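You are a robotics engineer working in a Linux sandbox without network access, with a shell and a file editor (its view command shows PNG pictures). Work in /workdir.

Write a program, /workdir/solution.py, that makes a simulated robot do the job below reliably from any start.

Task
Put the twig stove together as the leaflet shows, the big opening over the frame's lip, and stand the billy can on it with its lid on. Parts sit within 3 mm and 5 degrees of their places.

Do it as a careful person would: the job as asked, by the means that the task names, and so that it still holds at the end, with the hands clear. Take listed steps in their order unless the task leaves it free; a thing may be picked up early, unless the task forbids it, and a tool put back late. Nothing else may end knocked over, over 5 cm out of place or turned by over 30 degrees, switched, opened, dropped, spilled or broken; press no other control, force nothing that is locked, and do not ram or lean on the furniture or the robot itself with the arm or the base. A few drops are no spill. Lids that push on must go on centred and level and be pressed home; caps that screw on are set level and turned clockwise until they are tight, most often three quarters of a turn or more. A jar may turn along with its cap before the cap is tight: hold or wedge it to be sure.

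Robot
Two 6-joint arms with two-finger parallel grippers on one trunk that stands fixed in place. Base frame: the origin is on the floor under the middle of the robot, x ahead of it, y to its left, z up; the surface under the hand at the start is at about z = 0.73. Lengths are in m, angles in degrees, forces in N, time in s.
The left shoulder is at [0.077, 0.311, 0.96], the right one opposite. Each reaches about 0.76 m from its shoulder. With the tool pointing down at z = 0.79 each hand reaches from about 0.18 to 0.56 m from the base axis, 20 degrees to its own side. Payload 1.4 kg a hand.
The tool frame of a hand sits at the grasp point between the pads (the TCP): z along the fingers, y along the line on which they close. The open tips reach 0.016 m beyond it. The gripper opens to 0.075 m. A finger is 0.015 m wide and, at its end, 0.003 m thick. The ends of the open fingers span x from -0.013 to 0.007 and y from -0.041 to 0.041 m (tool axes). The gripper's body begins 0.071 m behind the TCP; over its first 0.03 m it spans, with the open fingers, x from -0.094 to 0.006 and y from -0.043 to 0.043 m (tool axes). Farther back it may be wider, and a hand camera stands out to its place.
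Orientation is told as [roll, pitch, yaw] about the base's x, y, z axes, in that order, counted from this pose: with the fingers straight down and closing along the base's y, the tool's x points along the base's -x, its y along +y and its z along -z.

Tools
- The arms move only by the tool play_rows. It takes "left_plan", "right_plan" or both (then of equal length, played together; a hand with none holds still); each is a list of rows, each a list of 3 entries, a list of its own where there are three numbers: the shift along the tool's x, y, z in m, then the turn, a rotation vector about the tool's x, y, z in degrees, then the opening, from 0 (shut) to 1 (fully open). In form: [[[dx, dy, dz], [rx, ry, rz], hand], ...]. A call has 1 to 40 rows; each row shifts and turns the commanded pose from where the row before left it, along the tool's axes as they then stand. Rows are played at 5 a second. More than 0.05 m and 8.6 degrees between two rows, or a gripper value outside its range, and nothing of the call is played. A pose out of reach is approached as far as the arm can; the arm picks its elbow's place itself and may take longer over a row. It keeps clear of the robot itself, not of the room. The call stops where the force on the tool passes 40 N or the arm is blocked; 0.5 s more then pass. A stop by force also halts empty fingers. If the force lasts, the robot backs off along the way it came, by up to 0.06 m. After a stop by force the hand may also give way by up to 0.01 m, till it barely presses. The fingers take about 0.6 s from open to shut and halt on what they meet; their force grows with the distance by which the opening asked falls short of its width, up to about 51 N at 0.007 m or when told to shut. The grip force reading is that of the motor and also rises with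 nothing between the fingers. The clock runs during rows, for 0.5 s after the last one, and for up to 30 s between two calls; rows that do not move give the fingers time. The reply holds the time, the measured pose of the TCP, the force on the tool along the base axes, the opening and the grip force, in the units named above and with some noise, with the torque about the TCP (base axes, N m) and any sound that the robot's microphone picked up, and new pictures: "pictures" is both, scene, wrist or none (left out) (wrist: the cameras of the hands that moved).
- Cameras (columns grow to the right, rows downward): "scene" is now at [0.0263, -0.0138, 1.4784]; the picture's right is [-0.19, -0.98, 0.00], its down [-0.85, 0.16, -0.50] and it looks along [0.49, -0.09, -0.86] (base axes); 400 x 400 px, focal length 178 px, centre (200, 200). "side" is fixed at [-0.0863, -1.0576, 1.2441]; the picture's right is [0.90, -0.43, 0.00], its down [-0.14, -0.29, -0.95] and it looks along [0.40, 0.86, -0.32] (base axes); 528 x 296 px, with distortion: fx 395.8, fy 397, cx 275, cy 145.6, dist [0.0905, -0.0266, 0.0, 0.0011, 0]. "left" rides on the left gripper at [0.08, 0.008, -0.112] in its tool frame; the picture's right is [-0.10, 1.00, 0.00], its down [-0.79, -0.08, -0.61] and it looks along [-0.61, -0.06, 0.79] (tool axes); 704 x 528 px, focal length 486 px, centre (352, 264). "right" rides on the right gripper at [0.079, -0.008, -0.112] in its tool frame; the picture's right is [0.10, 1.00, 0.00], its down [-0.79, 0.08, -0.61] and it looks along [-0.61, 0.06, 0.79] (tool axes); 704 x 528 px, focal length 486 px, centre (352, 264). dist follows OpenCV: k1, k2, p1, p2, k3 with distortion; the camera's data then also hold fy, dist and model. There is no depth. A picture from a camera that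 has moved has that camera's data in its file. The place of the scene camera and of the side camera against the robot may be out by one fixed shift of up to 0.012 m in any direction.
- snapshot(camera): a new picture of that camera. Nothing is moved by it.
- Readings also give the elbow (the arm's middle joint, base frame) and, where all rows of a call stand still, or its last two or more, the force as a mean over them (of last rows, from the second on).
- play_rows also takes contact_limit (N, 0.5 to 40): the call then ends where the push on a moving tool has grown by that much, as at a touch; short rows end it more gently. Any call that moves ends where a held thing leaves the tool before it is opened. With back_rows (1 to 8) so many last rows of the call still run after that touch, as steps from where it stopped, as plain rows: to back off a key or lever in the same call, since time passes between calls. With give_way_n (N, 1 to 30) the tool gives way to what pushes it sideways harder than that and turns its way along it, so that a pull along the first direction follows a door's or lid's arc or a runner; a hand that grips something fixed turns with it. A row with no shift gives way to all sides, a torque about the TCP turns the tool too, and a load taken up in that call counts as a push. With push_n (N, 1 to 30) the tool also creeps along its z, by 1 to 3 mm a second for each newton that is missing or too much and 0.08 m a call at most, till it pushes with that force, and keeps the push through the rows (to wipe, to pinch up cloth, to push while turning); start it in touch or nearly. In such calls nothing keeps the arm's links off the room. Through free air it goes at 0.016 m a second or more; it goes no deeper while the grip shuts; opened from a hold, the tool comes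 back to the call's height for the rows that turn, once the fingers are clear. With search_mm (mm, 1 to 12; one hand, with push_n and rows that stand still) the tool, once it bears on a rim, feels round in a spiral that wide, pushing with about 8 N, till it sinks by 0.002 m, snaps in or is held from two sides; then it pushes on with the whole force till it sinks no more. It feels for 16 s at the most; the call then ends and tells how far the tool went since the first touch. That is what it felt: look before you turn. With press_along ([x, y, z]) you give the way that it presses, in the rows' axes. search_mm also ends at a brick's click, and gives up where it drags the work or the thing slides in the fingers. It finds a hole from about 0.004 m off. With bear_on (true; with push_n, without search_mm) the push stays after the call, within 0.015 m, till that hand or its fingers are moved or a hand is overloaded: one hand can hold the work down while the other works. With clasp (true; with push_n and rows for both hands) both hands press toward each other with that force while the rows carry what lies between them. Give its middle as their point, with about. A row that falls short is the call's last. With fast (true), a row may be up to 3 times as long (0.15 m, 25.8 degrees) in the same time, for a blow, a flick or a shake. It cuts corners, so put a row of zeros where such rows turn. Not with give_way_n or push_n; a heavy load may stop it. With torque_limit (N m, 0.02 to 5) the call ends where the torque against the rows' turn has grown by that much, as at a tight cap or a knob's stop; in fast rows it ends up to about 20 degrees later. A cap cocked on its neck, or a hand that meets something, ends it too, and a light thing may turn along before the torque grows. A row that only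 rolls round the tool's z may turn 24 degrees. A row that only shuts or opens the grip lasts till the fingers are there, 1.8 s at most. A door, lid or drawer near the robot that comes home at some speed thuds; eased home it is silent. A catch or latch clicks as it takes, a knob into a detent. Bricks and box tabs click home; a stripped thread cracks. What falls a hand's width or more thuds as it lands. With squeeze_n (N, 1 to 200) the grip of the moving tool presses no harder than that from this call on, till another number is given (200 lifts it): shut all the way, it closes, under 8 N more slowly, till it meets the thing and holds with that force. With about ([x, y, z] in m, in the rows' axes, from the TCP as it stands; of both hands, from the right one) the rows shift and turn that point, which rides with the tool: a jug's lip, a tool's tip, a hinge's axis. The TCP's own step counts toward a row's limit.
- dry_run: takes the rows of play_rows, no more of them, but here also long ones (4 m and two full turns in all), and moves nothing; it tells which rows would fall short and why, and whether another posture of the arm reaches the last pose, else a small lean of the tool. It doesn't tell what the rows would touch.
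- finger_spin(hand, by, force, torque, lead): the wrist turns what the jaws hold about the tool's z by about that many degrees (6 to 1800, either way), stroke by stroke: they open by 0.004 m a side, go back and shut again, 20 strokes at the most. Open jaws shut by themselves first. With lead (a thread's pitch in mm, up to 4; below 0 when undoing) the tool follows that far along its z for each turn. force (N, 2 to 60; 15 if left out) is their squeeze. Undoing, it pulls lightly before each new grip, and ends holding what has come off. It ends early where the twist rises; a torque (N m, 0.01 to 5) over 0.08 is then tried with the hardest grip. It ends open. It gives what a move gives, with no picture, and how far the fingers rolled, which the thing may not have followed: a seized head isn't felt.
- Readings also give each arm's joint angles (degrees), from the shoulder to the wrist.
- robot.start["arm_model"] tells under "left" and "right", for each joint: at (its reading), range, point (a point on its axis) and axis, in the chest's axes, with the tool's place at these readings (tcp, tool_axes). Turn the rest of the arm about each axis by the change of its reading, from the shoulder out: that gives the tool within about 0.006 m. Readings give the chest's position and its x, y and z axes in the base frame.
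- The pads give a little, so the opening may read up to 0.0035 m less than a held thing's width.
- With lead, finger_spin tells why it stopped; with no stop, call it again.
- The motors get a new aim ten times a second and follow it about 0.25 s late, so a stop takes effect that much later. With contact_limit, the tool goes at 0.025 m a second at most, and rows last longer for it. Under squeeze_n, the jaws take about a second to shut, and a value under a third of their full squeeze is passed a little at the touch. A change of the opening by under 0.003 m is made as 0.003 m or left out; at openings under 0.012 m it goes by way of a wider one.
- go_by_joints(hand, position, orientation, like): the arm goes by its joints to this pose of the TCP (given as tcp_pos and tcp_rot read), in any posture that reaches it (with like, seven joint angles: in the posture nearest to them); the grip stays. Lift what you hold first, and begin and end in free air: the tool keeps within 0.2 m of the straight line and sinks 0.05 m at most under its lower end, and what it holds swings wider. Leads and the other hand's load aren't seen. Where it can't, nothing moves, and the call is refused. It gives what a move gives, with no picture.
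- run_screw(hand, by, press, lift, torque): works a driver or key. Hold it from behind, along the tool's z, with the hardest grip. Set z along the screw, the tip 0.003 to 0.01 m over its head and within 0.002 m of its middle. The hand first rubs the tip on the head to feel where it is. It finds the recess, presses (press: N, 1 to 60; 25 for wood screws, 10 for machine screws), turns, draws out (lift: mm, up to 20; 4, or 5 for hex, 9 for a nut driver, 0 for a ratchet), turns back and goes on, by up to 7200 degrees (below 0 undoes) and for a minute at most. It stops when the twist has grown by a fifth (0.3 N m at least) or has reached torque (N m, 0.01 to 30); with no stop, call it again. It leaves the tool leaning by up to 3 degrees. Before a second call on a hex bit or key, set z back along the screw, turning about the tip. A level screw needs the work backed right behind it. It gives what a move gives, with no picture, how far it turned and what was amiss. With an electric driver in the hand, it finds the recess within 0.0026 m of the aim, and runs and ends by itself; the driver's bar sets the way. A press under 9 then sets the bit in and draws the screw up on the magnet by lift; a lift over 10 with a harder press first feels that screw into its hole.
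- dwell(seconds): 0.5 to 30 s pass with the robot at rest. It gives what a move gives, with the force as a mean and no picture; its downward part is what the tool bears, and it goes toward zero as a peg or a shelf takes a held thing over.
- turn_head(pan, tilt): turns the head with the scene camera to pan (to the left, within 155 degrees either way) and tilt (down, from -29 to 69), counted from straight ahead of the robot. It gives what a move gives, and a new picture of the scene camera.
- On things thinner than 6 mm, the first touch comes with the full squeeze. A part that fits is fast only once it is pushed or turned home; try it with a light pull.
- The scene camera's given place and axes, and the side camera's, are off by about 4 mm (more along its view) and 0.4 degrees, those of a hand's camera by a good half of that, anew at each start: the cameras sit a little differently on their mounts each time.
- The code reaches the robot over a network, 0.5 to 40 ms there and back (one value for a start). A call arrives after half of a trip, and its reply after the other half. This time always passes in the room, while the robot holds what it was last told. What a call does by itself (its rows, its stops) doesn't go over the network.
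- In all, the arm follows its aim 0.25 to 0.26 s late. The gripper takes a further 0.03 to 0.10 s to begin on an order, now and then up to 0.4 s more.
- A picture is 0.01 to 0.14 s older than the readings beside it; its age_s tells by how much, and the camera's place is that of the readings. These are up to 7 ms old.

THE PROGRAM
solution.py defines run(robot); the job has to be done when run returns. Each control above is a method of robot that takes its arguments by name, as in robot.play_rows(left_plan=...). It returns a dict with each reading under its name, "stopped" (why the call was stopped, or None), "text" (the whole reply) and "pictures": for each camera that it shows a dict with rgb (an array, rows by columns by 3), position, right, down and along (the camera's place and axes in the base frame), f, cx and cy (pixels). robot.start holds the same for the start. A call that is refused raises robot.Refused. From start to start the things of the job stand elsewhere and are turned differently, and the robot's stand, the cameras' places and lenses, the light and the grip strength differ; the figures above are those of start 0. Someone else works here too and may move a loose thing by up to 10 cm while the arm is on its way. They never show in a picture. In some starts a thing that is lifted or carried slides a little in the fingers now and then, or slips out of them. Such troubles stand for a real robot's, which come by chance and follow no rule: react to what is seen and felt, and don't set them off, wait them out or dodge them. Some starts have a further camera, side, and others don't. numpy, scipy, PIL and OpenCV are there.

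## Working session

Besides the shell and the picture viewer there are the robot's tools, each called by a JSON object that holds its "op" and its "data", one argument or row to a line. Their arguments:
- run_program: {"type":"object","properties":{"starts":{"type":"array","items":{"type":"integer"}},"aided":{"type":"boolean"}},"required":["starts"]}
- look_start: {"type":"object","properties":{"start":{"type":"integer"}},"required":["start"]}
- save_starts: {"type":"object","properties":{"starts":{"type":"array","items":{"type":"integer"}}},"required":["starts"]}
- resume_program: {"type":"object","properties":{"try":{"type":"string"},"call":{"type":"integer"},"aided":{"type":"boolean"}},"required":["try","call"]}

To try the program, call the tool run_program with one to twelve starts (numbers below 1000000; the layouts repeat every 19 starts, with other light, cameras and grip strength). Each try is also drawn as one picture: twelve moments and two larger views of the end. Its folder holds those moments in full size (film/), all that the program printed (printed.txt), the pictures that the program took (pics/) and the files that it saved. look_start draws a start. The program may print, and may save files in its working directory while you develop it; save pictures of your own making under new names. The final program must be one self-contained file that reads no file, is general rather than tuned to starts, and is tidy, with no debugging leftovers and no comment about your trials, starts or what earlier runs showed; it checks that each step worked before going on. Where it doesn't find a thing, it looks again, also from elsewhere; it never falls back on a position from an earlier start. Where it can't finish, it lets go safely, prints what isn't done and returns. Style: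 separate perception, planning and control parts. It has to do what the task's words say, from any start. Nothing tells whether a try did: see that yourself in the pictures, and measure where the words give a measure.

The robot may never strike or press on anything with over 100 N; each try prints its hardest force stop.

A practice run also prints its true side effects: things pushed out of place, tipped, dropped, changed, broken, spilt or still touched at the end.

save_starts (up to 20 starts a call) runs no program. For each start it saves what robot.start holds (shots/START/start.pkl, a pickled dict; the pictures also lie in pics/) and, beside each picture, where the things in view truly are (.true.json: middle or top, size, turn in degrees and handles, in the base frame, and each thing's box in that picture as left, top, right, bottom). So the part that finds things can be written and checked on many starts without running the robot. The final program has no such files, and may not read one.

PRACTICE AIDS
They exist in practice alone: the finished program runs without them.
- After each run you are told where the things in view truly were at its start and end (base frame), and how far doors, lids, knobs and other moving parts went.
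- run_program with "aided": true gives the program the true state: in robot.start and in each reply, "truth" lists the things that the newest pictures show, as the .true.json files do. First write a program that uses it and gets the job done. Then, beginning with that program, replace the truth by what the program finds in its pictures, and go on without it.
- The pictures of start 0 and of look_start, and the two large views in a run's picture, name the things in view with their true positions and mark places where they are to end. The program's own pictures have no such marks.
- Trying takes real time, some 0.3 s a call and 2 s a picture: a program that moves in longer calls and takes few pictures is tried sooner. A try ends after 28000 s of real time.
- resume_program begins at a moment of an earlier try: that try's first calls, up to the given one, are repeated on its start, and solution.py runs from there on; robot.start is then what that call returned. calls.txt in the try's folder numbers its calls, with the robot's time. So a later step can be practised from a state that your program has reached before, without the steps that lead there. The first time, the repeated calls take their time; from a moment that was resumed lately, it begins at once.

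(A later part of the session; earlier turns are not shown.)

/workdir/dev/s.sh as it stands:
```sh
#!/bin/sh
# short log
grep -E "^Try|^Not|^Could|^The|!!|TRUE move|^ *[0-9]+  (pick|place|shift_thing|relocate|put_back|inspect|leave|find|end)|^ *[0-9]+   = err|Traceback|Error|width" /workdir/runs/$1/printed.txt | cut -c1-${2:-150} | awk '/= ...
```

```bash
cd /workdir; cat src/07_plan.py
```

```text
# ======================================================================================================
# Planning: clearance and routes
# ======================================================================================================

ROUTE_MARGIN = 22 * MM
FAR_ENOUGH = 50 * MM
KIT_HEIGHT = 0.11
NEIGHBOUR_GAP = 0.165
PARKED = {side: backward(side, shift(0.27, y, 1.0) @ TOOL_DOWN)[0] for side, y in ((LEFT, 0.42), (RIGHT, -0.42))}


class Patch:
    """The kit's own part of the bench. Beside and behind it stand other people's things and the leaflet."""

    def __init__(self, footprints, bare_to=0.0):
        points, middles = np.vstack(footprints), [(f[:, 1].min() + f[:, 1].max()) / 2 for f in footprints]
        self.sides, self.low, self.high = ConvexHull(points).equations, points.min(0), points.max(0)
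        left, right = max(max(middles) + NEIGHBOUR_GAP, bare_to) / MM, (min(middles) - NEIGHBOUR_GAP) / MM
        bench, back, wide = BENCH_Z / MM, self.high[0] / MM + 15, (-2000, 2000)
        self.surroundings = room = Shape()
        room.bulk(wide, wide, (0, bench))
        room.bulk((200, 2000), (left, 2000), (0, bench + 30))
        room.bulk((470, 2000), (left, 2000), (0, bench + 195))
        room.bulk((200, 2000), (right, -2000), (0, bench + 195))
        for height in range(0, 400, 50):
            room.bulk((back + 0.35 * height, 2000), wide, (0, bench + height + 50))
        room.bulk((-2000, 140), wide, (0, 900))                                        # the robot's stand
        room.bulk((-2000, 70), (-90, 90), (0, 2000))                                   # and its neck

    def overhang(self, points):
        """How far points lie outside the patch."""
        return (points[..., :2] @ self.sides[:, :2].T + self.sides[:, 2]).max(-1)


def distance_to(solids, points):
    """Distance of points from solids, which are (shape, pose), as far as it matters."""
    result = np.full(points.shape[:-1], 2.2 * FAR_ENOUGH)
    for shape, place in solids:
        local = apply(inverse(place), points.reshape(-1, 3)).reshape(points.shape)
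        near = np.maximum(shape.points.min(0) - local, local - shape.points.max(0)).max(-1) < result
        result[near] = np.minimum(result[near], shape.distance(local[near]))
    return result


def solids_of(scene, but=()):
    return [(thing.shape, place) for thing, place in scene.items() if thing not in but]


class Space:
    """The room that one arm has among solids, at one opening of its fingers and with one load."""

    def __init__(self, patch, arm, solids, opening, load=(), other_arm=None, floor=BENCH_Z):
        self.patch, self.arm, self.solids, self.opening = patch, arm, solids, opening
        self.load, self.other_arm, self.floor = load, other_arm, floor

    def clearance(self, joints):
        centres, radii = arm_balls(self.arm.side, joints, self.opening, self.load)
        distance = np.minimum(distance_to(self.solids, centres), self.patch.surroundings.distance(centres))
        distance = np.minimum(distance, centres[..., 2] - self.floor)
        if self.other_arm:
            between = cdist(centres.reshape(-1, 3), self.other_arm[0]) - self.other_arm[1] - 15 * MM
            distance = np.minimum(distance, between.min(1).reshape(distance.shape))
        return np.minimum((distance - radii).min(-1), FAR_ENOUGH)


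def joint_line(side, a, b, step):
    """Postures from a (left out) to b, the hand moving by about step between them."""
    ends = forward(side, np.array([a, b])).tool[:, :3, 3]
    count = int(np.ceil((np.linalg.norm(ends[1] - ends[0]) + 0.2 * abs(b - a).max()) / step))
    return np.linspace(a, b, max(count, 1) + 1)[1:]


def plan_route(space, goal, random):
    """Corner postures of a short clear way to goal, or None: a lazily checked random roadmap."""
    arm, ends = space.arm, np.array([space.arm.joints, goal])
    tools, end_clearance = forward(arm.side, ends).tool, space.clearance(ends)

    def clear(joints):
        away = cdist(forward(arm.side, joints).tool[:, :3, 3], tools[:, :3, 3])
        return space.clearance(joints) > np.minimum((end_clearance - 2 * MM + 0.15 * away).min(1), ROUTE_MARGIN)

    if clear(joint_line(arm.side, *ends, 8 * MM)).all():
        return [goal]
    rises = [raised(tool, height) for tool in tools for height in (0.02, 0.05, 0.09, 0.13, 0.18)]
    scattered = tools[np.arange(200) % 2] @ twist(random.normal(size=(200, 6)) * np.repeat([0, 10 * DEG], 3))
    scattered[:, :3, 3] += random.normal(size=(200, 3)) * (0.05, 0.07, 0.05) + (-0.03, 0, 0.07)
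    joints, slack = arm.solve(np.vstack([rises, scattered]))
    nodes = np.vstack([joints[slack > 2], PARKED[arm.side]])
    nodes = np.vstack([ends, nodes[clear(nodes)]])
    tips = forward(arm.side, nodes).tool[:, :3, 3]
    cost, checked = cdist(tips, tips) + 0.15 * cdist(nodes, nodes) + 0.02, set()
    for _ in range(1000):
        towards_goal, way = dijkstra(cost, indices=1, return_predecessors=True)[1], [0]
        if towards_goal[0] < 0:
            break
        while way[-1] != 1:
            way.append(towards_goal[way[-1]])
        for a, b in zip(way, way[1:]):
            if (a, b) not in checked and not clear(joint_line(arm.side, nodes[a], nodes[b], 8 * MM)).all():
                cost[a, b] = cost[b, a] = 0
                break
            checked.add((a, b))
        else:
            return nodes[way[1:]]
    return None


# ======================================================================================================
# Planning: grips, and which arm takes which part to which seat
# ======================================================================================================

Grips = namedtuple('Grips', 'tools tilts width opening rise')
Step = namedtuple('Step', 'parts base seats depth play')     # a part slides in by depth, and then has this play
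Move = namedtuple('Move', 'merit arm part grip seat')

HOVER = 12 * MM
AMPLE, GOOD, USABLE = 16, 7, 1.5                         # merits: a move's least slack, or clearance in 1/4 mm


def grips(anchors, width, opening, rise, tilts=(-8, 0, 10, 20, 28, 36, 43, 50, 56)):
    """Tool poses in a thing's axes that pinch it across y at each anchor, from either end, at each tilt."""
    cases = list(itertools.product(anchors, (0, 180), tilts))
    tools = [anchor @ turn('z', flip) @ turn('y', -tilt) @ TOOL_DOWN @ shift(z=-PAD_MIDDLE)
             for anchor, flip, tilt in cases]
    return Grips(np.array(tools), np.array([abs(tilt) for *_, tilt in cases]),
                 width * MM, opening * MM / FULL_OPENING, rise * MM)


PLATE_GRIPS = grips([shift(x * MM, 0, 87 * MM) for x in (-20, 0, 20)], width=2, opening=24, rise=34)
GRIPS = {
    FEED_PLATE: PLATE_GRIPS,
    VENT_PLATE: PLATE_GRIPS,
    GRATE: grips([shift(z=32 * MM) @ turn('z', 90)], width=6, opening=28, rise=30),
    BAR: grips([shift(z=22 * MM)], width=2, opening=22, rise=26),
    CAN: grips([turn('z', a) @ shift(0, 42.5 * MM, 57 * MM) for a in range(0, 360, 20)], width=5, opening=28, rise=34),
    LID: grips([shift(z=24 * MM) @ turn('z', a) for a in range(0, 180, 20)], width=19, opening=44, rise=30),
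    FRAME: grips([turn('z', a) @ shift(52 * MM, 52 * MM, 58 * MM) @ turn('z', b)
                  for a in range(0, 360, 90) for b in (0, 90)], width=13, opening=40, rise=66),
}


def equal_turns(shape, any_turn=False):
    """The turns about its own axis in which a part may take its seat."""
    every = 20 if any_turn or not shape.symmetry else 360 // shape.symmetry
    return np.array([turn('z', angle) for angle in range(0, 360, every)])


def lift_out(part, scene):
    """How far a part has to rise to be clear of what it stands in or on."""
    heights = np.arange(26, 130, 4) * MM
    points = apply(scene[part], part.shape.skeleton) + heights[:, None, None] * (0, 0, 1)
    below = [(part.parent.shape, scene[part.parent])] if part.parent in scene else []
    return heights[np.argmax(distance_to(below, points).min(1) > HOVER)]


def merits(arm, tools, heights, space=None):
    """The merit of each tool pose with the vertical way over it: reach, and clearance if a space is given."""
    joints, slack = arm.solve(tools[..., None, :, :] + [shift(z=height) - np.eye(4) for height in heights])
    merit = np.minimum(slack.min(-1), AMPLE)
    within = merit > 0
    if space and within.any():
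        merit[within] = np.minimum(merit[within], 4 * space.clearance(joints[within]).min(-1) / MM)
    return merit


class MovePlanner:
    """Rates the ways in which the arms can take parts to their seats in a scene, real or imagined."""

    def __init__(self, world, patch):
        self.world, self.patch = world, patch

    def picks(self, arm, part, scene):
        """The grips in which an arm can take up a part, or the one in which it holds it, and their merits."""
        if part.parent is arm.tool:
            return inverse(part.local)[None], np.array([AMPLE])
        if part not in scene:
            return np.zeros((0, 4, 4)), np.zeros(0)
        options = GRIPS[part.shape]
        heights = np.linspace(0, max(options.rise, lift_out(part, scene)), 3)
        space = Space(self.patch, arm, solids_of(scene), options.opening)
        merit = merits(arm, scene[part] @ options.tools, heights, space)
        merit = np.minimum(merit, AMPLE - 0.002 * options.tilts ** 2)
        return options.tools[merit > 0], merit[merit > 0]

    def moves(self, step, scene, any_turn=False):
        """The best way to share out a step's parts among its seats, as a list of moves."""
        table = {}
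        for part in step.parts:
            picks = {arm: self.picks(arm, part, scene) for arm in self.world.arms}
            for k in range(len(step.seats)):
                table[part, k] = max((self._move(arm, part, picks[arm], step, k, scene, any_turn) for arm in picks),
                                     key=lambda move: move.merit)
        choices = [[table[pair] for pair in zip(step.parts, order)]
                   for order in itertools.permutations(range(len(step.seats)))]
        return max(choices, key=lambda moves: min(m.merit for m in moves) + 0.1 * sum(m.merit for m in moves))

    def _move(self, arm, part, picks, step, k, scene, any_turn):
        (tools, picking), base = picks, scene[step.base]
        if not len(tools):
            return Move(-100, arm, part, None, step.seats[k])
        seats = step.seats[k] @ equal_turns(part.shape, any_turn and part.shape is CAN)
        placing = (base @ seats[:, None] @ tools).reshape(-1, 4, 4)
        heights = np.linspace(0, max(step.depth + HOVER, GRIPS[part.shape].rise), 4)
        reach = np.minimum(merits(arm, placing, heights), np.tile(picking, len(seats)))
        best = np.argsort(-reach)[:40]
        beside = [(part.shape, base @ seat) for seat in step.seats[:k] + step.seats[k + 1:]]
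        space = Space(self.patch, arm, solids_of(scene, [part]) + beside, GRIPS[part.shape].opening)
        merit = np.minimum(reach[best], merits(arm, placing[best], heights, space))
        turned, grip = divmod(best[merit.argmax()], len(tools))
        return Move(merit.max(), arm, part, tools[grip], seats[turned])

    def rehearse(self, steps, scene, enough=0.0):
        """The least merit of all moves of these steps; the count ends once it is under enough."""
        scene, least = dict(scene), AMPLE
        for step in steps:
            for move in self.moves(step, scene, any_turn=True):
                scene[move.part], least = scene[step.base] @ move.seat, min(least, move.merit)
            if least < enough:
                break
        return least

    def reach(self, step, scene, bases):
        """By reach alone, a step's merit for each of many places of its base."""
        table = np.full((len(step.parts), len(step.seats), len(bases)), -1.0)
        for arm in self.world.arms:
            picks = [self.picks(arm, part, scene) for part in step.parts]
            tools = np.vstack([tools for tools, _ in picks])
            if not len(tools):
                continue
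            tools, index = np.unique(tools, axis=0, return_inverse=True)
            shares = np.split(index.ravel(), np.cumsum([len(picking) for _, picking in picks]))
            for (k, seat), turned in itertools.product(enumerate(step.seats), equal_turns(step.parts[0].shape)):
                near = np.linalg.norm((bases @ seat)[:, :2, 3] - SHOULDER[arm.side][:2], axis=1) < 0.68
                placing = merits(arm, bases[near, None] @ (seat @ turned @ tools), [step.depth + HOVER])
                for row, share, (_, picking) in zip(table[:, k], shares, picks):
                    row[near] = np.maximum(row[near], np.minimum(placing[:, share], picking).max(1, initial=-1))
        return np.max([table[range(len(order)), order].min(0)
                       for order in itertools.permutations(range(len(step.seats)))], 0)


# ======================================================================================================
# Planning: shifting things on the bench, so that the arms reach them
# ======================================================================================================

Stroke = namedtuple('Stroke', 'merit arm thing handle grip goal lift')

BENCH_MARGIN = 7 * MM
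CARRY_HEIGHT = 85 * MM
HOLDER_LEEWAY, HOLDER_TURN = 38 * MM, 20


class BenchPlanner(MovePlanner):
    """Finds better places for the frame, the holders and the can, and the strokes that take them there."""

    def imagined(self, thing, place, scene):
        """The scene with a thing, and all that it carries, at another place."""
        change = place @ inverse(scene[thing])
        return {**scene, **{member: change @ scene[member] for member in self.world.family(thing)}}

    def room_for(self, thing, places, scene):
        """Clearance of a thing at these places from the other things and from the patch's rim."""
        group = self.world.family(thing)
        others = solids_of(scene, group)
        points = np.vstack([apply(at, shape.skeleton) for shape, at in self.world.members(group)])
        points = apply(places, points[points[:, 2] < 22 * MM])
        room = np.minimum(distance_to(others, points), 22 * MM - self.patch.overhang(points)).min(-1)
        middles = apply(np.linalg.inv(places), np.array([place[:3, 3] for _, place in others]) + (0, 0, 10 * MM))
        return np.minimum(room, thing.shape.distance(middles).min(-1))

    def stroke(self, thing, goal, scene):
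        """The best way for a free hand to slide a thing to goal, or else to carry it there, or None."""
        group = self.world.family(thing)
        path = np.vstack([[scene[thing]], line(scene[thing], goal, 8)])
        room = self.room_for(thing, path, scene)
        slides = room.min() > min(BENCH_MARGIN - 2 * MM, room[0] - MM)
        if not slides:
            path = raised(path, CARRY_HEIGHT)
            if len(group) > 1 or self.room_for(thing, raised(path, -0.4 * CARRY_HEIGHT), scene).min() < BENCH_MARGIN:
                return None
        handles = [member for member in group if member.shape in GRIPS
                   and (member is thing or thing.shape is REST or member.shape in (FEED_PLATE, VENT_PLATE))]
        found = []
        for arm, handle in itertools.product(self.world.arms, handles):
            tools, merit = self.picks(arm, handle, scene)
            if self.world.held(arm) or not len(tools):
                continue
            options, grip = GRIPS[handle.shape], inverse(scene[thing]) @ scene[handle] @ tools
            on_the_way = Space(self.patch, arm, solids_of(scene, group), options.opening)
            merit = np.minimum(merit, merits(arm, path[:, None] @ grip, [0], on_the_way).min(0))
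            merit = np.minimum(merit, merits(arm, goal @ grip, [0, options.rise / 2, options.rise], on_the_way))
            found.append(Stroke(merit.max() - 3 * (handle is not thing), arm, thing, handle, tools[merit.argmax()],
                                goal, 0.0 if slides else CARRY_HEIGHT))
        return max((stroke for stroke in found if stroke.merit > USABLE), key=lambda s: s.merit, default=None)

    def _nearby(self, thing, centre, reach, turns, spacing, scene):
        """Free places for a thing around centre, with their distances and turns from where it is."""
        offsets = np.arange(-(reach // spacing), reach // spacing + 1) * spacing
        x, y, yaw = (axis.ravel() for axis in np.meshgrid(offsets, offsets, turns))
        x, y, yaw = np.array([x + centre[0, 3], y + centre[1, 3], yaw + yaw_of(centre)])[:, np.hypot(x, y) <= reach]
        places = twist(np.column_stack([x, y, 0 * x + BENCH_Z, 0 * x, 0 * x, yaw * DEG]))
        places = places[self.patch.overhang(places[:, :3, 3]) < 0]
        places = places[self.room_for(thing, places, scene) > BENCH_MARGIN]
        steps = inverse(scene[thing]) @ places
        return places, np.hypot(steps[:, 0, 3], steps[:, 1, 3]), abs(np.arctan2(steps[:, 1, 0], steps[:, 0, 0])) / DEG

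    def site_stroke(self, frame, steps, scene):
        """The merit of the best site for the frame and the stroke that leads there, or part of the way."""
        places, distance, turned = self._nearby(frame, scene[frame], 0.3, np.arange(-180, 180, 10), 12 * MM, scene)
        cost, merit = 20 * distance + 0.03 * turned, np.full(len(places), float(AMPLE))
        for step in steps:
            if step.base is frame and step.parts[0].shape is not CAN:
                merit = np.minimum(merit, self.reach(step, scene, places))
                places, cost, merit = places[merit > USABLE], cost[merit > USABLE], merit[merit > USABLE]
        best = (-100, -100, None)
        for k in np.argsort(cost - merit)[:80]:
            if merit[k] - cost[k] < best[0] + 0.5:
                break
            exact = self.rehearse(steps, self.imagined(frame, places[k], scene), max(USABLE, best[0] + cost[k]))
            if exact > max(USABLE, best[0] + cost[k]):
                stroke, extra = self.stroke(frame, places[k], scene), 0
                if not stroke and self.room_for(frame, line(scene[frame], places[k], 12), scene).min() > BENCH_MARGIN:
                    stroke, extra = self.stroke(frame, line(scene[frame], places[k], 2)[0], scene), 2
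                if stroke:
                    best = max(best, (exact - cost[k] - extra - 4 * (stroke.lift > 0), exact, stroke), key=lambda b: b[0])
        return best[1:]

    def holder_stroke(self, holder, worth, scene):
        """The stroke that takes a holder to the place of most worth within its leeway from home, or None."""
        turns = np.linspace(-HOLDER_TURN, HOLDER_TURN, 5)
        places, distance, turned = self._nearby(holder, holder.home, HOLDER_LEEWAY, turns, HOLDER_LEEWAY / 3.01, scene)
        gains = [worth(self.imagined(holder, place, scene)) - worth(scene) for place in places]
        gains = gains - 20 * distance - 0.04 * turned
        strokes = (self.stroke(holder, places[k], scene) for k in np.argsort(-gains)[:25] if gains[k] > 1)
        return next(filter(None, strokes), None)

    def free_place(self, arm, part, scene):
        """The free place on the bench, nearest to its home, where an arm can put the part that it holds."""
        places, distance, turned = self._nearby(part, part.home, 0.15, np.arange(-180, 180, 30), 15 * MM,
                                                {**scene, part: part.home})
        options = GRIPS[part.shape]
        space = Space(self.patch, arm, solids_of(scene), options.opening)
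        merit = merits(arm, places @ inverse(part.local), [0, options.rise], space)
        if not (merit > 0).any():
            raise Failure(f'there is no room to put the {part.name} down')
        return places[np.argmax(np.where(merit > 0, merit - 40 * distance - 0.01 * turned, -np.inf))]

    def part_stroke(self, step, now, scene):
        """The stroke that turns or shifts a step's part so that it can take its seat better than now, or None."""
        part = step.parts[0]
        turns = np.arange(-150, 151, 30) if part.shape.symmetry else [0]
        places, distance, turned = self._nearby(part, scene[part], 0.2, turns, 40 * MM, scene)
        best = (now + 1.5, None)
        for k in np.argsort(20 * distance + 0.01 * turned)[:250]:
            merit = self.moves(step, self.imagined(part, places[k], scene))[0].merit
            stroke = self.stroke(part, places[k], scene) if merit > max(best[0], USABLE) else None
            if stroke:
                best = (merit + 1.5, stroke)
                if merit > GOOD + 2:
                    break
        return best[1]


# ======================================================================================================
# Planning: where a hand camera should look from
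# ======================================================================================================

def live_space(world, patch, arm, opening=None, other_postures=()):
    """The room that an arm has now. While a thing is lost, that is only what lies above the kit."""
    other = world.other(arm)
    floor = BENCH_Z + KIT_HEIGHT * any(thing.lost for thing in world.things)
    centres, radii = arm_balls(other.side, np.array([other.joints, *other_postures]), other.opening, world.load(other))
    return Space(patch, arm, solids_of(world.scene()), arm.opening if opening is None else opening, world.load(arm),
                 (centres.reshape(-1, 3), np.tile(radii, len(centres))), floor)


class ViewPlanner:
    """Draws camera poses that an arm can take around a point, and rates what they would show."""

    def __init__(self, world, space, random):
        self.world, self.space, self.arm, self.random = world, space, space.arm, random

    def _poses(self, middle, distances, elevations, avoid):
        count = 5000
        azimuth, roll = self.random.uniform(-np.pi, np.pi, (2, count))
        angles = np.column_stack([azimuth, np.pi / 2 + self.random.uniform(*elevations, count) * DEG, roll])
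        cameras = np.tile(np.eye(4), (count, 1, 1))
        cameras[:, :3, :3] = Rotation.from_euler('ZYZ', angles).as_matrix()
        cameras[:, :3, 3] = middle - cameras[:, :3, 2] * self.random.uniform(*distances, (count, 1))
        cameras = cameras @ turn('x', -9)
        joints, slack = self.arm.solve(cameras @ inverse(self.arm.camera.local))
        keep = slack > 8
        for place in avoid:
            keep &= np.linalg.norm(cameras[:, :3, 3] - place, axis=1) > 0.08
        cameras, joints = cameras[keep][:400], joints[keep][:400]
        keep = self.space.clearance(joints) > 30 * MM if len(joints) else []
        return list(zip(cameras[keep], joints[keep]))[:50]

    def _best(self, poses, worth):
        worths = [worth(camera) - 0.02 * abs(joints - self.arm.joints).max() for camera, joints in poses]
        return (max(worths), poses[np.argmax(worths)][1]) if poses else (-np.inf, None)

    def whole(self, thing, avoid):
        """Worth and posture of the view that best shows all of a thing; on the bench, however it is turned."""
        group, halo = self.world.family(thing), Shape()
        points = np.vstack([apply(at, shape.skeleton) for shape, at in self.world.members(group)])
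        radius, height = np.hypot(*points[:, :2].T).max(), points[:, 2].max()
        halo.circle((0, 0, 0), radius / MM)
        halo.circle((0, 0, height / MM), 0.7 * radius / MM)
        middle = apply(thing.pose, np.array([0, 0, height / 3]))

        def worth(camera):
            if thing.on_bench:
                share = len(self.world.shown(self.arm, camera, group, [(halo, np.eye(4))]).points) / len(halo.points)
            else:
                share = 3 * len(self.world.shown(self.arm, camera, group).points) / len(thing.shape.points)
            edge_on = thing.shape.edge_on((inverse(thing.pose) @ camera)[:3, 3])
            return share - edge_on - np.linalg.norm(camera[:3, 3] - middle)

        return self._best(self._poses(middle, (0.17 + radius, 0.27 + radius), (32, 75), avoid), worth)

    def fitting(self, part, base):
        """Worth and posture of the view that best tells where a part is against its base."""
        lever = np.diag([1, 1, 0.3, 0.05 ** 2, 0.05 ** 2, 0.05 ** 2 * bool(part.shape.symmetry)])

        def doubt(camera, thing):
            slopes = self.world.shown(self.arm, camera, [thing]).slopes
            usable = len(slopes) > 2 * FEWEST_POINTS and not thing.shape.edge_on((inverse(thing.pose) @ camera)[:3, 3])
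            information = edge_information(slopes, np.full(len(slopes), 0.15 * usable))[0]
            return np.linalg.inv(information + np.linalg.inv(spread(4, 4)))

        def worth(camera):
            return -np.sqrt(np.trace((doubt(camera, part) + doubt(camera, base)) @ lever)) / MM

        middle = part.pose[:3, 3] * (1, 1, 0) + (0, 0, (3 * part.pose[2, 3] + base.pose[2, 3]) / 4)
        return self._best(self._poses(middle, (0.22, 0.36), (15, 60), ()), worth)
```

```bash
cd /workdir; cat dev/id2.py; cat dev/dry.py; ls runs
```

```text
import pickle,time
F0=np.array([0.12, 0.45, 0.3, 0.28, 0.18, 0.12]) * DEG; SLIGHT=0.15*DEG
class D2(Drive):
    def follow(self, path, pace, touching=False):
        arm, rows, path = self.arm, [], np.array(path)
        ways, behind = [], arm.joints
        for posture in path:
            behind = np.clip(behind, posture - SLIGHT, posture + SLIGHT)
            ways.append((posture - behind) / SLIGHT)
        commands = np.clip(path - arm.error_at(path) + self.lag + self.F * np.array(ways), JOINT_LOW, JOINT_HIGH)
        for target in forward(arm.side, commands).tool:
            motion = motion_between(self.command, target)
            count = int(max(np.linalg.norm(motion[:3]) / (1.3 * pace), np.linalg.norm(motion[3:]) / (8 * DEG))) + 1
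            for place in line(self.command, target, count):
                rows.append(motion_between(self.command, place))
                self.command = place
        self._play(rows + [np.zeros(6)])
        self.log.append((path[-1]-arm.joints,self.lag))
        if not touching:
            self.lag = np.clip(self.lag + self.G * (path[-1]-arm.joints), -4 * DEG, 4 * DEG)
def run(robot):
    arms = [Arm(side, reading(robot.start, side), robot.start['pictures'][side]) for side in (LEFT, RIGHT)]
    world=World(arms,[]);rnd=np.random.default_rng(int(abs(robot.start['left_tcp_pos'][0])*1e4));OUT=[]
    V={'old':(0*F0,.85),'f':(F0,.85),'fg':(F0,np.array([.85,1,.5,.5,.85,.85])),'Fg':(1.5*F0,np.array([.7,.7,.4,.4,.7,.7]))}
    for arm,sg in zip(arms,(1,-1)):
        d=D2(robot,world,arm);d.log=[];d.F,d.G=V['old'];d.travel([PARKED[arm.side]])
        n=0
        while n<7:
            tilt=rnd.choice([10,20,28,36,43]);tool=shift(rnd.uniform(.42,.6),sg*rnd.uniform(.0,.15),.985)@turn('z',rnd.uniform(-90,90))@turn('y',-tilt)@TOOL_DOWN
            j,s=arm.solve(np.array([tool,raised(tool,.05)]))
            if s.min()<5: continue
            n+=1
            seat=shift(*tool[:3,3])@shift(z=-.07);body=Body(arm.tool,inverse(tool)@seat,None)
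            for name in rnd.permutation(list(V)):
                d.F,d.G=V[name]
                far=arm.solve((shift(*rnd.normal(size=3)*.02)@shift(-.04,sg*.03,.06)@tool)[None])[0][0]
                d.travel([far]);d.travel([j[1]]);d.log=[];errs=[]
                for h in (30,20,14,9,5.5,2.5,-1,-4):
                    d.glide(raised(seat,h*MM),body);errs.append(motion_between(raised(seat,h*MM),body.pose))
                d.glide(raised(seat,30*MM),body);errs.append(motion_between(raised(seat,30*MM),body.pose))
                d.glide(raised(seat,0*MM),body);errs.append(motion_between(raised(seat,0*MM),body.pose))
                OUT.append((name,arm.side,tilt,np.array(errs),d.log))
        d.travel([PARKED[arm.side]])
    pickle.dump(OUT,open('log.pkl','wb'))
"""dry.py SEED LAYOUT... : the builder's decisions with a teleporting fitter; SEED>0 moves one thing by 5-10 cm"""
from fake import *
class R: start=pickle.load(open('/workdir/shots/0/start.pkl','rb'))
class Tele:
    def __init__(s,B): s.W=B.world;s.o=[];s.B=B
    def pick(s,arm,part,grip): part.parent,part.local=arm.tool,inverse(grip);s.o.append(f'{part.name[0]}{arm.side[0].upper()}{tilt(grip):.0f}')
    def place(s,arm,part,step,seat):
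        m=merits(arm,(step.base.pose@seat@inverse(part.local))[None],[0,step.depth+HOVER])[0];s.o[-1]+='/%.0f'%m;part.parent,part.local=step.base,seat
    def set_down(s,arm,part,place): part.parent,part.local=None,place;s.o.append('down')
    def shift_thing(s,k): s.o.append('[%s %s d%.0f r%.0f%s]'%(k.thing.name,k.arm.side[0],np.linalg.norm((k.goal-k.thing.pose)[:2,3])/MM,yaw_of(inverse(k.thing.pose)@k.goal),' carry'*(k.lift>0)));k.thing.local=k.goal@shift(*rng.normal(size=2)*3*MM)@turn('z',rng.normal()*3)
seed=int(sys.argv[1])
for s in map(int,sys.argv[2:]):
    rng=np.random.default_rng(seed*100+s);t0=time.time();o=layout(s);B=Builder(R);K=B.kit
    for k,t in dict(frame=K.frame,can=K.can,lid=K.lid,rack=K.rack,rest=K.rest,grate=K.things[5]).items(): t.local=t.home=o[k];t.lost=False
    for a in B.world.arms: B.world.take_reading(a,forward(a.side,PARKED[a.side]).tool)
    B.pilot.patch=Patch([apply(t.pose,t.shape.skeleton)[:,:2] for t in K.things[:6]],min(t['centre'][1] for t in kin.things(s)['flower head'])-.04)
    B.planner=BenchPlanner(B.world,B.pilot.patch);B.fitter=F=Tele(B)
    if seed:
        t=[K.frame,K.can,K.lid,K.things[5],K.frame][rng.integers(5)]
        for _ in range(200):
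            a=rng.uniform(0,7);p=shift(*rng.uniform(.05,.1)*np.array([np.cos(a),np.sin(a)]))@t.pose
            if B.planner.room_for(t,p[None],B.world.scene())[0]>8*MM: F.o.append(f'<{t.name} to {p[:2,3].round(2)}>');t.local=p;break
    try:
        for n in range(40):
            if not B.open_steps(): F.o.append('DONE');break
            B.work_on(B.open_steps())
    except Failure as f: F.o.append('FAIL '+str(f))
    print(s,*F.o,'%.0fs'%(time.time()-t0),flush=True)
002_start1
003_start0
004_start14
005_start14
006_start14
007_start14
008_start9
009_start19
009_start20
009_start21
009_start22
009_start23
009_start24
009_start25
009_start26
009_start27
009_start28
010_start29
010_start31
010_start32
010_start34
010_start35
010_start36
011_start8
012_start8
013_start8
014_start8
015_start8
016_start0
016_start1
016_start15
016_start2
017_start0
018_start0
018_start1
018_start2
```

```bash
cd /workdir; sh dev/s.sh 016_start1 140 | head -150
```

```text
   4  find frame
  19  find lid
  21  find billy can
  29  find plate holder
  37  find bar rest
  43  find grate
  94  shift_thing frame by right/frame m14 d[-72. -48.] r-40 lift 0.0
 117    width 14.1
 123   TRUE move of stove frame [-56. -40.   0.] -111.0
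 127   TRUE move of stove frame [-7.  0.  0.] -111.0
 133  relocate frame 
 142  pick right grate tilt28
 155    width 6.5
 157  place right grate  at[ 0.  0. 12.]
 229   = err [ 1.  -1.   0.7] [-0.2  0.   0.1] TRUE [ 0.8 -1.   0.2] yaw 0 tilt 0
 230  pick left vent plate tilt43
Trying again: the fingers did not get round the vent plate.
 241  relocate vent plate 
 247  pick left vent plate tilt43
 264    width 2.3
 269  place left vent plate  at[-52.   0.  12.]
 429   = err [ 0.1 -0.2 -0.2] [ 0.  -0.  -0.1] TRUE [ 0.  -0.5  0. ] yaw 0 tilt 0
 430  pick right vent plate tilt43
 445    width 2.3
 449   TRUE move of plate holder [-2. -3.  0.] -107.0
 451  place right vent plate  at[ 0. 52. 12.]
 785   = err [-0.1 -0.3  0.3] [ 0.3  0.2 -0. ] TRUE [ 1.1 -0.5  0. ] yaw 0 tilt 0
 786  pick right vent plate tilt28
 802    width 2.3
 805   TRUE move of plate holder [-3. -3.  0.] -107.0
 807  place right vent plate  at[52. -0. 12.]
 929   = err [-0.3 -0.2 -0. ] [-0.1 -0.  -0. ] TRUE [-0.2  1.   0. ] yaw 0 tilt 0
 930  pick right feed plate tilt28
Trying again: the fingers did not get round the feed plate.
 944  relocate feed plate 
 947  pick right feed plate tilt28
Trying again: the fingers did not get round the feed plate.
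 957  relocate feed plate 
 961  pick right feed plate tilt28
 969    width 1.9
 973  place right feed plate  at[  0. -52.  12.]
1045   = err [-0.1 -0.2 -0. ] [0.  0.  0.1] TRUE [ 0.9 -0.2  0. ] yaw 0 tilt 0
1045  pick right pot bar tilt36
1056    TRUE move of bar rest [-3. -2.  0.] -58.0
1056    width 1.5
1058   TRUE move of bar rest [-4. -3.  0.] -58.0
1059  place right pot bar  at[  0.  24. 104.]
1250   = err [-0.1  0.5  0.6] [ 0.3 -0.3  0. ] TRUE [1.2 0.5 0. ] yaw 0 tilt 0
1250  pick right pot bar tilt28
1269    width 1.5
1271   TRUE move of bar rest [-6. -5.  0.] -58.0
1273  place right pot bar  at[  0. -24. 104.]
1658   = err [ 1.7 -3.  -1.5] [ 8.   1.2 -2.9] TRUE [-0.3 -9.2  4. ] yaw -9 tilt 10
Trying again: the pot bar is not seated.
1658  pick right pot bar tilt28
Trying again: the pot bar is not where it was.
1665  relocate pot bar 
1676  pick right pot bar tilt28
1694    width 1.5
1699  place right pot bar  at[  0. -24. 104.]
1786   = err [-0.4  0.1 -0. ] [ 0.7  0.  -0. ] TRUE [ 0.4 -0.3  0. ] yaw 0 tilt 0
1786  pick right billy can tilt50
1805    width 6.1
1809  place right billy can  at[  0.   0. 128.]
2058   = err [-0.4 -1.4  0. ] [0.1 0.1 0.4] TRUE [-0.9 -2.5  0. ] yaw 0 tilt 0
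2058  pick right lid tilt36
Trying again: the lid is not where it was.
2064  relocate lid 
2079  pick right lid tilt36
2089    width 18.6
2091  place right lid  at[ 0.  0. 63.]
2159   = err [-0.2 -0.1 -0.9] [-0.1 -0.2 -0. ] TRUE [-0.2 -0.2 -2. ] yaw 52 tilt 0
2160  inspect
2182   = err [ 0.6 -0.7 -1.2] [-0.6 -0.1 -0. ] TRUE [-0.1  0.3 -2. ] yaw -68 tilt 0
2182  pick right lid tilt36
2204    width 18.6
2208  put_back right
2232  pick right billy can tilt28
2244    width 4.2
2248  place right billy can  at[  0.   0. 128.]
2468   = err [ 0.8 -0.9  0.6] [0.6 0.  0.4] TRUE [ 1.6 -1.9  0. ] yaw 4 tilt 0
2469  pick right lid tilt36
2481    width 18.2
2483  place right lid  at[ 0.  0. 63.]
2559   = err [ 0.3 -0.5  0.5] [-0.8 -0.2 -0. ] TRUE [ 0.6 -0.1 -2. ] yaw 53 tilt 0
2559  inspect
2577   = err [-1.4  0.2 -0.7] [ 0.5 -0.4  0. ] TRUE [-0.4 -0.5 -2. ] yaw -67 tilt 0
2577  pick right lid tilt36
2591    width 18.6
2594  put_back right
2603    TEXT t: 1811.2 / left_tcp_pos: [0.2879, 0.421, 0.9954] / left_tcp_rot: [0.7, -3.4, -1.1] / left_contact_force: [0.7, 0.0, 0.0] / lef
2603    !! stopped in row 25 (right hand): the held thing left the tool; the commanded pose is now the measured one []
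Trying again: the right arm was stopped (stopped in row 25 (right hand): the held thing left the tool; the commanded pose is now the measure
2606  relocate lid 
2613  pick right billy can tilt28
2623    width 4.2
2627  place right billy can  at[  0.   0. 128.]
2672   = err [ 1.2 -1.2 -0. ] [0.2 0.3 0.2] TRUE [ 1.4 -2.3  0. ] yaw -1 tilt 0
2672  pick right lid tilt36
2684    width 18.6
2687  place right lid  at[ 0.  0. 63.]
2793   = err [-0.1  0.2 -0. ] [ 0.2 -0.8  0. ] TRUE [ 0.4  0.5 -2. ] yaw -38 tilt 0
2793  inspect
2810   = err [-0.9  0.5 -1.8] [ 0.1 -2.2  0. ] TRUE [ 0.3 -0.6 -2. ] yaw 22 tilt 0
2811  leave
The stove is built.
2816  end
```

```bash
cd /workdir; cut -d' ' -f2-4 runs/016_start1/calls.txt | head -5; head -20 runs/016_start1/calls.txt; wc -l runs/016_start1/calls.txt; grep -c snapshot runs/016_start1/calls.txt; sed -n 1,400p runs/016_start1/printed.txt | cut -c1-220 | sed -n 95,190p
```

```text
1.4 s play_rows
5.0 s play_rows
6.2 s turn_head
12.3 s play_rows
12.4 s snapshot
1 1.4 s play_rows
2 5.0 s play_rows
3 6.2 s turn_head
4 12.3 s play_rows
5 12.4 s snapshot
6 17.6 s play_rows
7 17.6 s snapshot
8 20.6 s play_rows
9 20.6 s snapshot
10 24.0 s play_rows
11 24.1 s snapshot
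12 28.1 s play_rows
13 28.1 s snapshot
14 32.9 s play_rows
15 32.9 s snapshot
16 39.4 s play_rows
17 39.5 s snapshot
18 46.9 s play_rows
19 49.2 s play_rows
20 49.3 s snapshot
1255 runs/016_start1/calls.txt
282
 305   align left vent plate frame at[-52.   0.  12.] 88.0
 309    settle 2 moves -> 0.6
 311    descend to 96: -0.9,-0.1/-1
 312    #33 r frame*:0.85n1485 d0.0,0.0 | frame:0.86n634 d0.1,0.1 | plate:0.82n286 d1.2,0.2 | holder*:0.80n219 d0.4,0.1 | rest*:0.95n103 d0.2,0.0
 316    descend to 90: -0.4,0.3/-2 -0.4,-0.1/1
 316    = err [-0.4 -0.1 91.4] [-0.   0.2  0.1] TRUE [ 0.9 -0.8 91. ] yaw 0 tilt 0
 316   lower left vent plate frame at[-52.   0.  12.] 66.0 4.0
 328    descend to 66: 1.9,-0.9/2 0.7,0.4/3 1.2,0.1/6 -0.5,0.8/9 1.1,1.3/13 1.3,-0.3/17 4.1,-0.6/22
 329    #34 l frame*:0.94n108 d1.2,0.1 | frame:0.94n108 d0.4,0.1 | plate:0.65n92 d0.0,0.0
 332    #35 r frame*:0.86n1483 d0.1,0.0 | frame:0.87n631 d0.1,0.0 | plate:0.88n279 d0.5,0.1 | holder*:0.83n219 d0.2,0.0 | rest*:0.90n104 d0.1,0.0
 332    = err [ 5.2 -1.2 86.8] [-0.3 -1.4 -0.1] TRUE [ 5.4 -1.3 87. ] yaw 0 tilt 1
 332   align left vent plate frame at[-52.   0.  12.] 88.0
 338    settle 2 moves -> 2.4
 340    descend to 96: 0.6,-0.4/-1 -3.4,0.7/-11
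 342    #36 l frame*:0.97n127 d0.4,0.0 | frame:0.97n127 d0.4,0.1 | plate:0.60n95 d0.0,0.0
 344    #37 r frame*:0.87n1488 d0.0,0.0 | frame:0.87n636 d0.1,0.0 | plate:0.81n285 d0.3,0.1 | holder*:0.82n220 d0.1,0.0 | rest*:0.93n103 d0.2,0.0
 349    settle 2 moves -> 0.5
 353    descend to 96: -1.3,-0.3/3 -0.4,0.4/5 3.3,-1.4/7 -1.4,-0.6/-3
 354    #38 l frame*:0.96n109 d0.3,0.0 | frame:0.96n109 d0.3,0.1 | plate:0.62n94 d0.0,0.0
 357    #39 r frame*:0.86n1489 d0.0,0.0 | frame:0.85n637 d0.1,0.0 | plate:0.83n285 d0.2,0.0 | holder*:0.83n222 d0.1,0.0 | rest*:0.93n106 d0.1,0.0
 359    descend to 90: -0.1,-0.0/-3
 359    = err [-0.1 -0.  87.9] [0.  0.1 0. ] TRUE [ 0.9 -0.8 87. ] yaw 0 tilt 0
 359   lower left vent plate frame at[-52.   0.  12.] 66.0 4.0
 364    descend to 66: -0.6,1.2/-2 -1.0,-0.3/-2 -0.1,0.7/-0 -1.1,0.5/-5
 365    #40 l frame*:0.91n196 d0.6,0.1 | frame:0.91n196 d0.4,0.0 | plate:0.79n85 d0.0,0.0
 368    #41 r frame*:0.86n1476 d0.1,0.0 | frame:0.85n622 d0.1,0.0 | plate:0.83n258 d0.4,0.1 | holder*:0.82n223 d0.1,0.0 | rest*:0.95n107 d0.1,0.0
 368    = err [-0.7 -0.1 66.1] [ 0.1 -0.1 -0.1] TRUE [-0.4 -0.2 66. ] yaw 0 tilt 0
 368   lower left vent plate frame at[-52.   0.  12.] -4.0 12.0 18.0
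 390    descend to -4: -0.8,-0.3/-3 -0.3,-0.2/6 -0.1,0.4/10 -0.6,0.7/9 -0.6,0.5/11 -0.2,1.3/10 1.4,1.1/14 2.5,0.7/18 2.1,-0.7/22
 391    #42 l frame*:0.87n679 d1.4,0.1 | frame:0.95n292 d1.0,0.3
 394    #43 r frame*:0.86n1414 d0.5,0.1 | frame:0.89n569 d1.1,0.2 | plate:0.74n106 d0.2,0.3 | holder*:0.87n99 d0.1,0.0 | rest*:0.96n110 d0.2,0.0
 394    = err [ 1.7  0.  -0.4] [ 0.2 -0.5 -0.1] TRUE [-0.4  0.4  0. ] yaw 0 tilt 0
 394   bed True [ 1.4 -0.  -0.2]
 399   settle 1 moves -> 1.0
 404   descend to 2: -0.0,0.3/1 0.0,0.0/1 -0.3,-0.4/1
 404   lower left vent plate frame at[-52.   0.  12.] -4.0 4.0
 414    descend to -4: 0.3,-0.6/2 0.6,-0.4/6 0.5,-0.8/9 0.5,-0.8/13 0.7,-0.5/17 0.5,-0.5/20
 416    #44 l frame*:0.85n678 d0.6,0.1 | frame:0.90n300 d0.4,0.1
 419    #45 r frame*:0.86n1418 d0.1,0.0 | frame:0.86n567 d0.3,0.0 | plate:0.74n106 d0.6,0.2 | holder*:0.87n101 d0.1,0.0 | rest*:0.94n109 d0.2,0.0
 419    = err [ 0.7 -0.3 -0.1] [-0.1 -0.2 -0. ] TRUE [ 0.  -0.5  0. ] yaw 1 tilt 0
 419   bed True [ 0.6 -0.2 -0.1]
 426   bed True [ 0.3 -0.  -0. ]
 427   #46 l frame*:0.82n386 d1.1,0.1 | frame:0.97n250 d1.2,0.1 | plate:0.76n122 d0.0,0.0
 429   #47 r frame*:0.83n1577 d0.0,0.0 | frame:0.84n570 d0.2,0.0 | plate:0.86n155 d0.3,0.1 | holder*:0.85n193 d0.1,0.0 | rest*:0.91n109 d0.2,0.0
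 429   = err [ 0.1 -0.2 -0.2] [ 0.  -0.  -0.1] TRUE [ 0.  -0.5  0. ] yaw 0 tilt 0
 430  pick right vent plate tilt43
 430   grasp right vent plate tilt43
 430    hover right tilt43 34.0 320.0
 439    #48 r holder*:0.75n506 d4.9,0.5 | plate:0.76n162 d0.0,0.0
 440    settle 1 moves -> 1.0
 442    #49 r holder*:0.75n515 d1.0,0.1 | plate:0.79n169 d0.0,0.0
 445    width 2.3
 449   TRUE move of plate holder [-2. -3.  0.] -107.0
 451   #50 r plate:0.70n70 d0.0,0.0 | holder*:0.80n378 d1.7,0.4
 451  place right vent plate  at[ 0. 52. 12.]
 451   hover right tilt43 100.0 0.0
 485   #51 l frame*:0.89n821 d3.0,0.3 | frame:0.90n485 d1.3,0.1 | plate:0.91n280 d5.7,0.2 | can:0.77n338 d1.0,0.3
 485   align right vent plate frame at[ 0. 52. 12.] 88.0
 490    settle 2 moves -> 2.7
 494    descend to 96: -0.3,-0.5/2 -1.2,1.6/3 0.3,0.7/-2
 496    #52 l frame*:0.90n822 d0.1,0.0 | frame:0.93n510 d0.3,0.0 | plate:0.87n247 d0.8,0.1 | can:0.79n338 d0.3,0.1
 499    #53 r frame*:0.88n241 d0.9,0.1 | frame:0.95n98 d1.1,0.2 | plate:0.71n103 d0.0,0.0 | holder*:0.63n179 d2.4,0.2
 502    descend to 90: 0.3,0.7/-1 0.5,-1.0/-3
 502    = err [ 0.5 -1.  89.8] [-0.1 -0.1 -0. ] TRUE [ 0.1 -0.9 89. ] yaw 0 tilt 0
 502   lower right vent plate frame at[ 0. 52. 12.] 66.0 4.0
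 509    descend to 66: 0.8,0.4/1 -0.0,0.3/3 -0.0,0.8/3 0.1,-0.5/-5 0.3,-0.3/-5
 511    #54 l frame*:0.87n792 d0.2,0.0 | frame:0.90n483 d0.2,0.1 | plate:0.90n227 d1.0,0.1 | can:0.77n338 d0.2,0.0
 514    #55 r frame*:0.86n342 d0.2,0.0 | frame:0.97n165 d0.3,0.1 | plate:0.74n95 d0.0,0.0 | holder*:0.68n157 d1.2,0.2
 514    = err [ 0.1 -0.4 64.5] [-0.2 -0.1 -0.1] TRUE [ 0.1 -0.9 64. ] yaw 0 tilt 0
 514   lower right vent plate frame at[ 0. 52. 12.] -4.0 12.0 18.0
 534    descend to -4: 0.2,-0.6/-1 0.3,-0.3/2 -0.8,0.6/5 -0.4,-0.7/3 -1.1,0.5/6 -1.1,0.6/8 -1.9,0.0/13 -1.4,0.6/19
 536    #56 l frame*:0.89n752 d0.1,0.0 | frame:0.90n452 d0.1,0.1 | plate:0.80n99 d0.6,0.1 | can:0.73n338 d0.2,0.0
 540    #57 r frame*:0.83n898 d0.2,0.0 | frame:0.86n290 d0.6,0.1 | holder*:0.84n161 d0.6,0.0
 540    = err [-1.4  0.8  0.2] [0.1 0.4 0. ] TRUE [-0.6  0.9  0. ] yaw 0 tilt 0
 540   bed True [-1.3  0.4  0.2]
 549   settle 3 moves -> 0.8
 556   descend to 2: 0.4,0.0/3 0.7,0.2/7 0.5,0.5/4 0.5,0.6/5 0.3,-0.0/-2
 556   lower right vent plate frame at[ 0. 52. 12.] -4.0 4.0
 567    descend to -4: -0.3,0.4/4 -0.9,0.7/7 -1.2,0.8/11 -3.8,-0.5/15 -3.0,0.0/19
 570    #58 l frame*:0.88n749 d0.2,0.0 | frame:0.90n454 d0.2,0.0 | plate:0.72n99 d0.9,0.4 | can:0.80n338 d0.2,0.0
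 574    #59 r frame*:0.80n887 d0.5,0.1 | frame:0.90n272 d1.0,0.1 | holder*:0.82n160 d0.5,0.0
 574    = err [-2.8  0.5  0.7] [0.3 0.7 0.1] TRUE [-0.6  0.9  0. ] yaw 0 tilt 0
 574   bed True [-2.2  0.3  0.4]
 583   settle 3 moves -> 1.7
 595   descend to 2: 1.0,0.5/4 0.9,0.7/4 0.9,0.5/2 1.1,0.4/2 0.9,0.4/2 1.1,0.8/3 0.0,-0.4/2 0.0,-0.2/0
 595   lower right vent plate frame at[ 0. 52. 12.] -4.0 4.0
 610    descend to -4: 0.3,0.4/3 -2.1,-0.5/6 -1.0,0.4/10 -1.8,-0.0/14 -1.9,-0.1/18 -2.2,-0.2/21
 612    #60 l frame*:0.87n747 d0.1,0.0 | frame:0.88n454 d0.1,0.1 | plate:0.82n103 d0.5,0.2 | can:0.78n338 d0.2,0.0
 615    #61 r frame*:0.81n884 d0.2,0.0 | frame:0.83n295 d0.3,0.1 | holder*:0.86n160 d0.4,0.0
 615    = err [-2.5  0.1  0.7] [0.1 0.5 0.1] TRUE [-0.2  0.   0. ] yaw 0 tilt 0
 615   bed True [-2.   0.1  0.5]
 624   settle 3 moves -> 1.3
 638   descend to 2: 1.2,0.7/1 1.8,1.2/1 1.8,1.1/2 1.5,0.8/4 0.8,0.2/4 1.1,0.2/2 0.7,-0.0/1 0.0,-0.9/0
 638   lower right vent plate frame at[ 0. 52. 12.] -4.0 4.0
 652    descend to -4: -0.8,-1.1/2 -1.3,-0.9/6 -2.1,-0.7/10 -2.1,-0.7/14 -2.2,-0.7/18 -2.3,-0.3/21
 654    #62 l frame*:0.87n744 d0.1,0.0 | frame:0.88n452 d0.1,0.1 | plate:0.78n104 d0.9,0.3 | can:0.79n338 d0.3,0.0
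```

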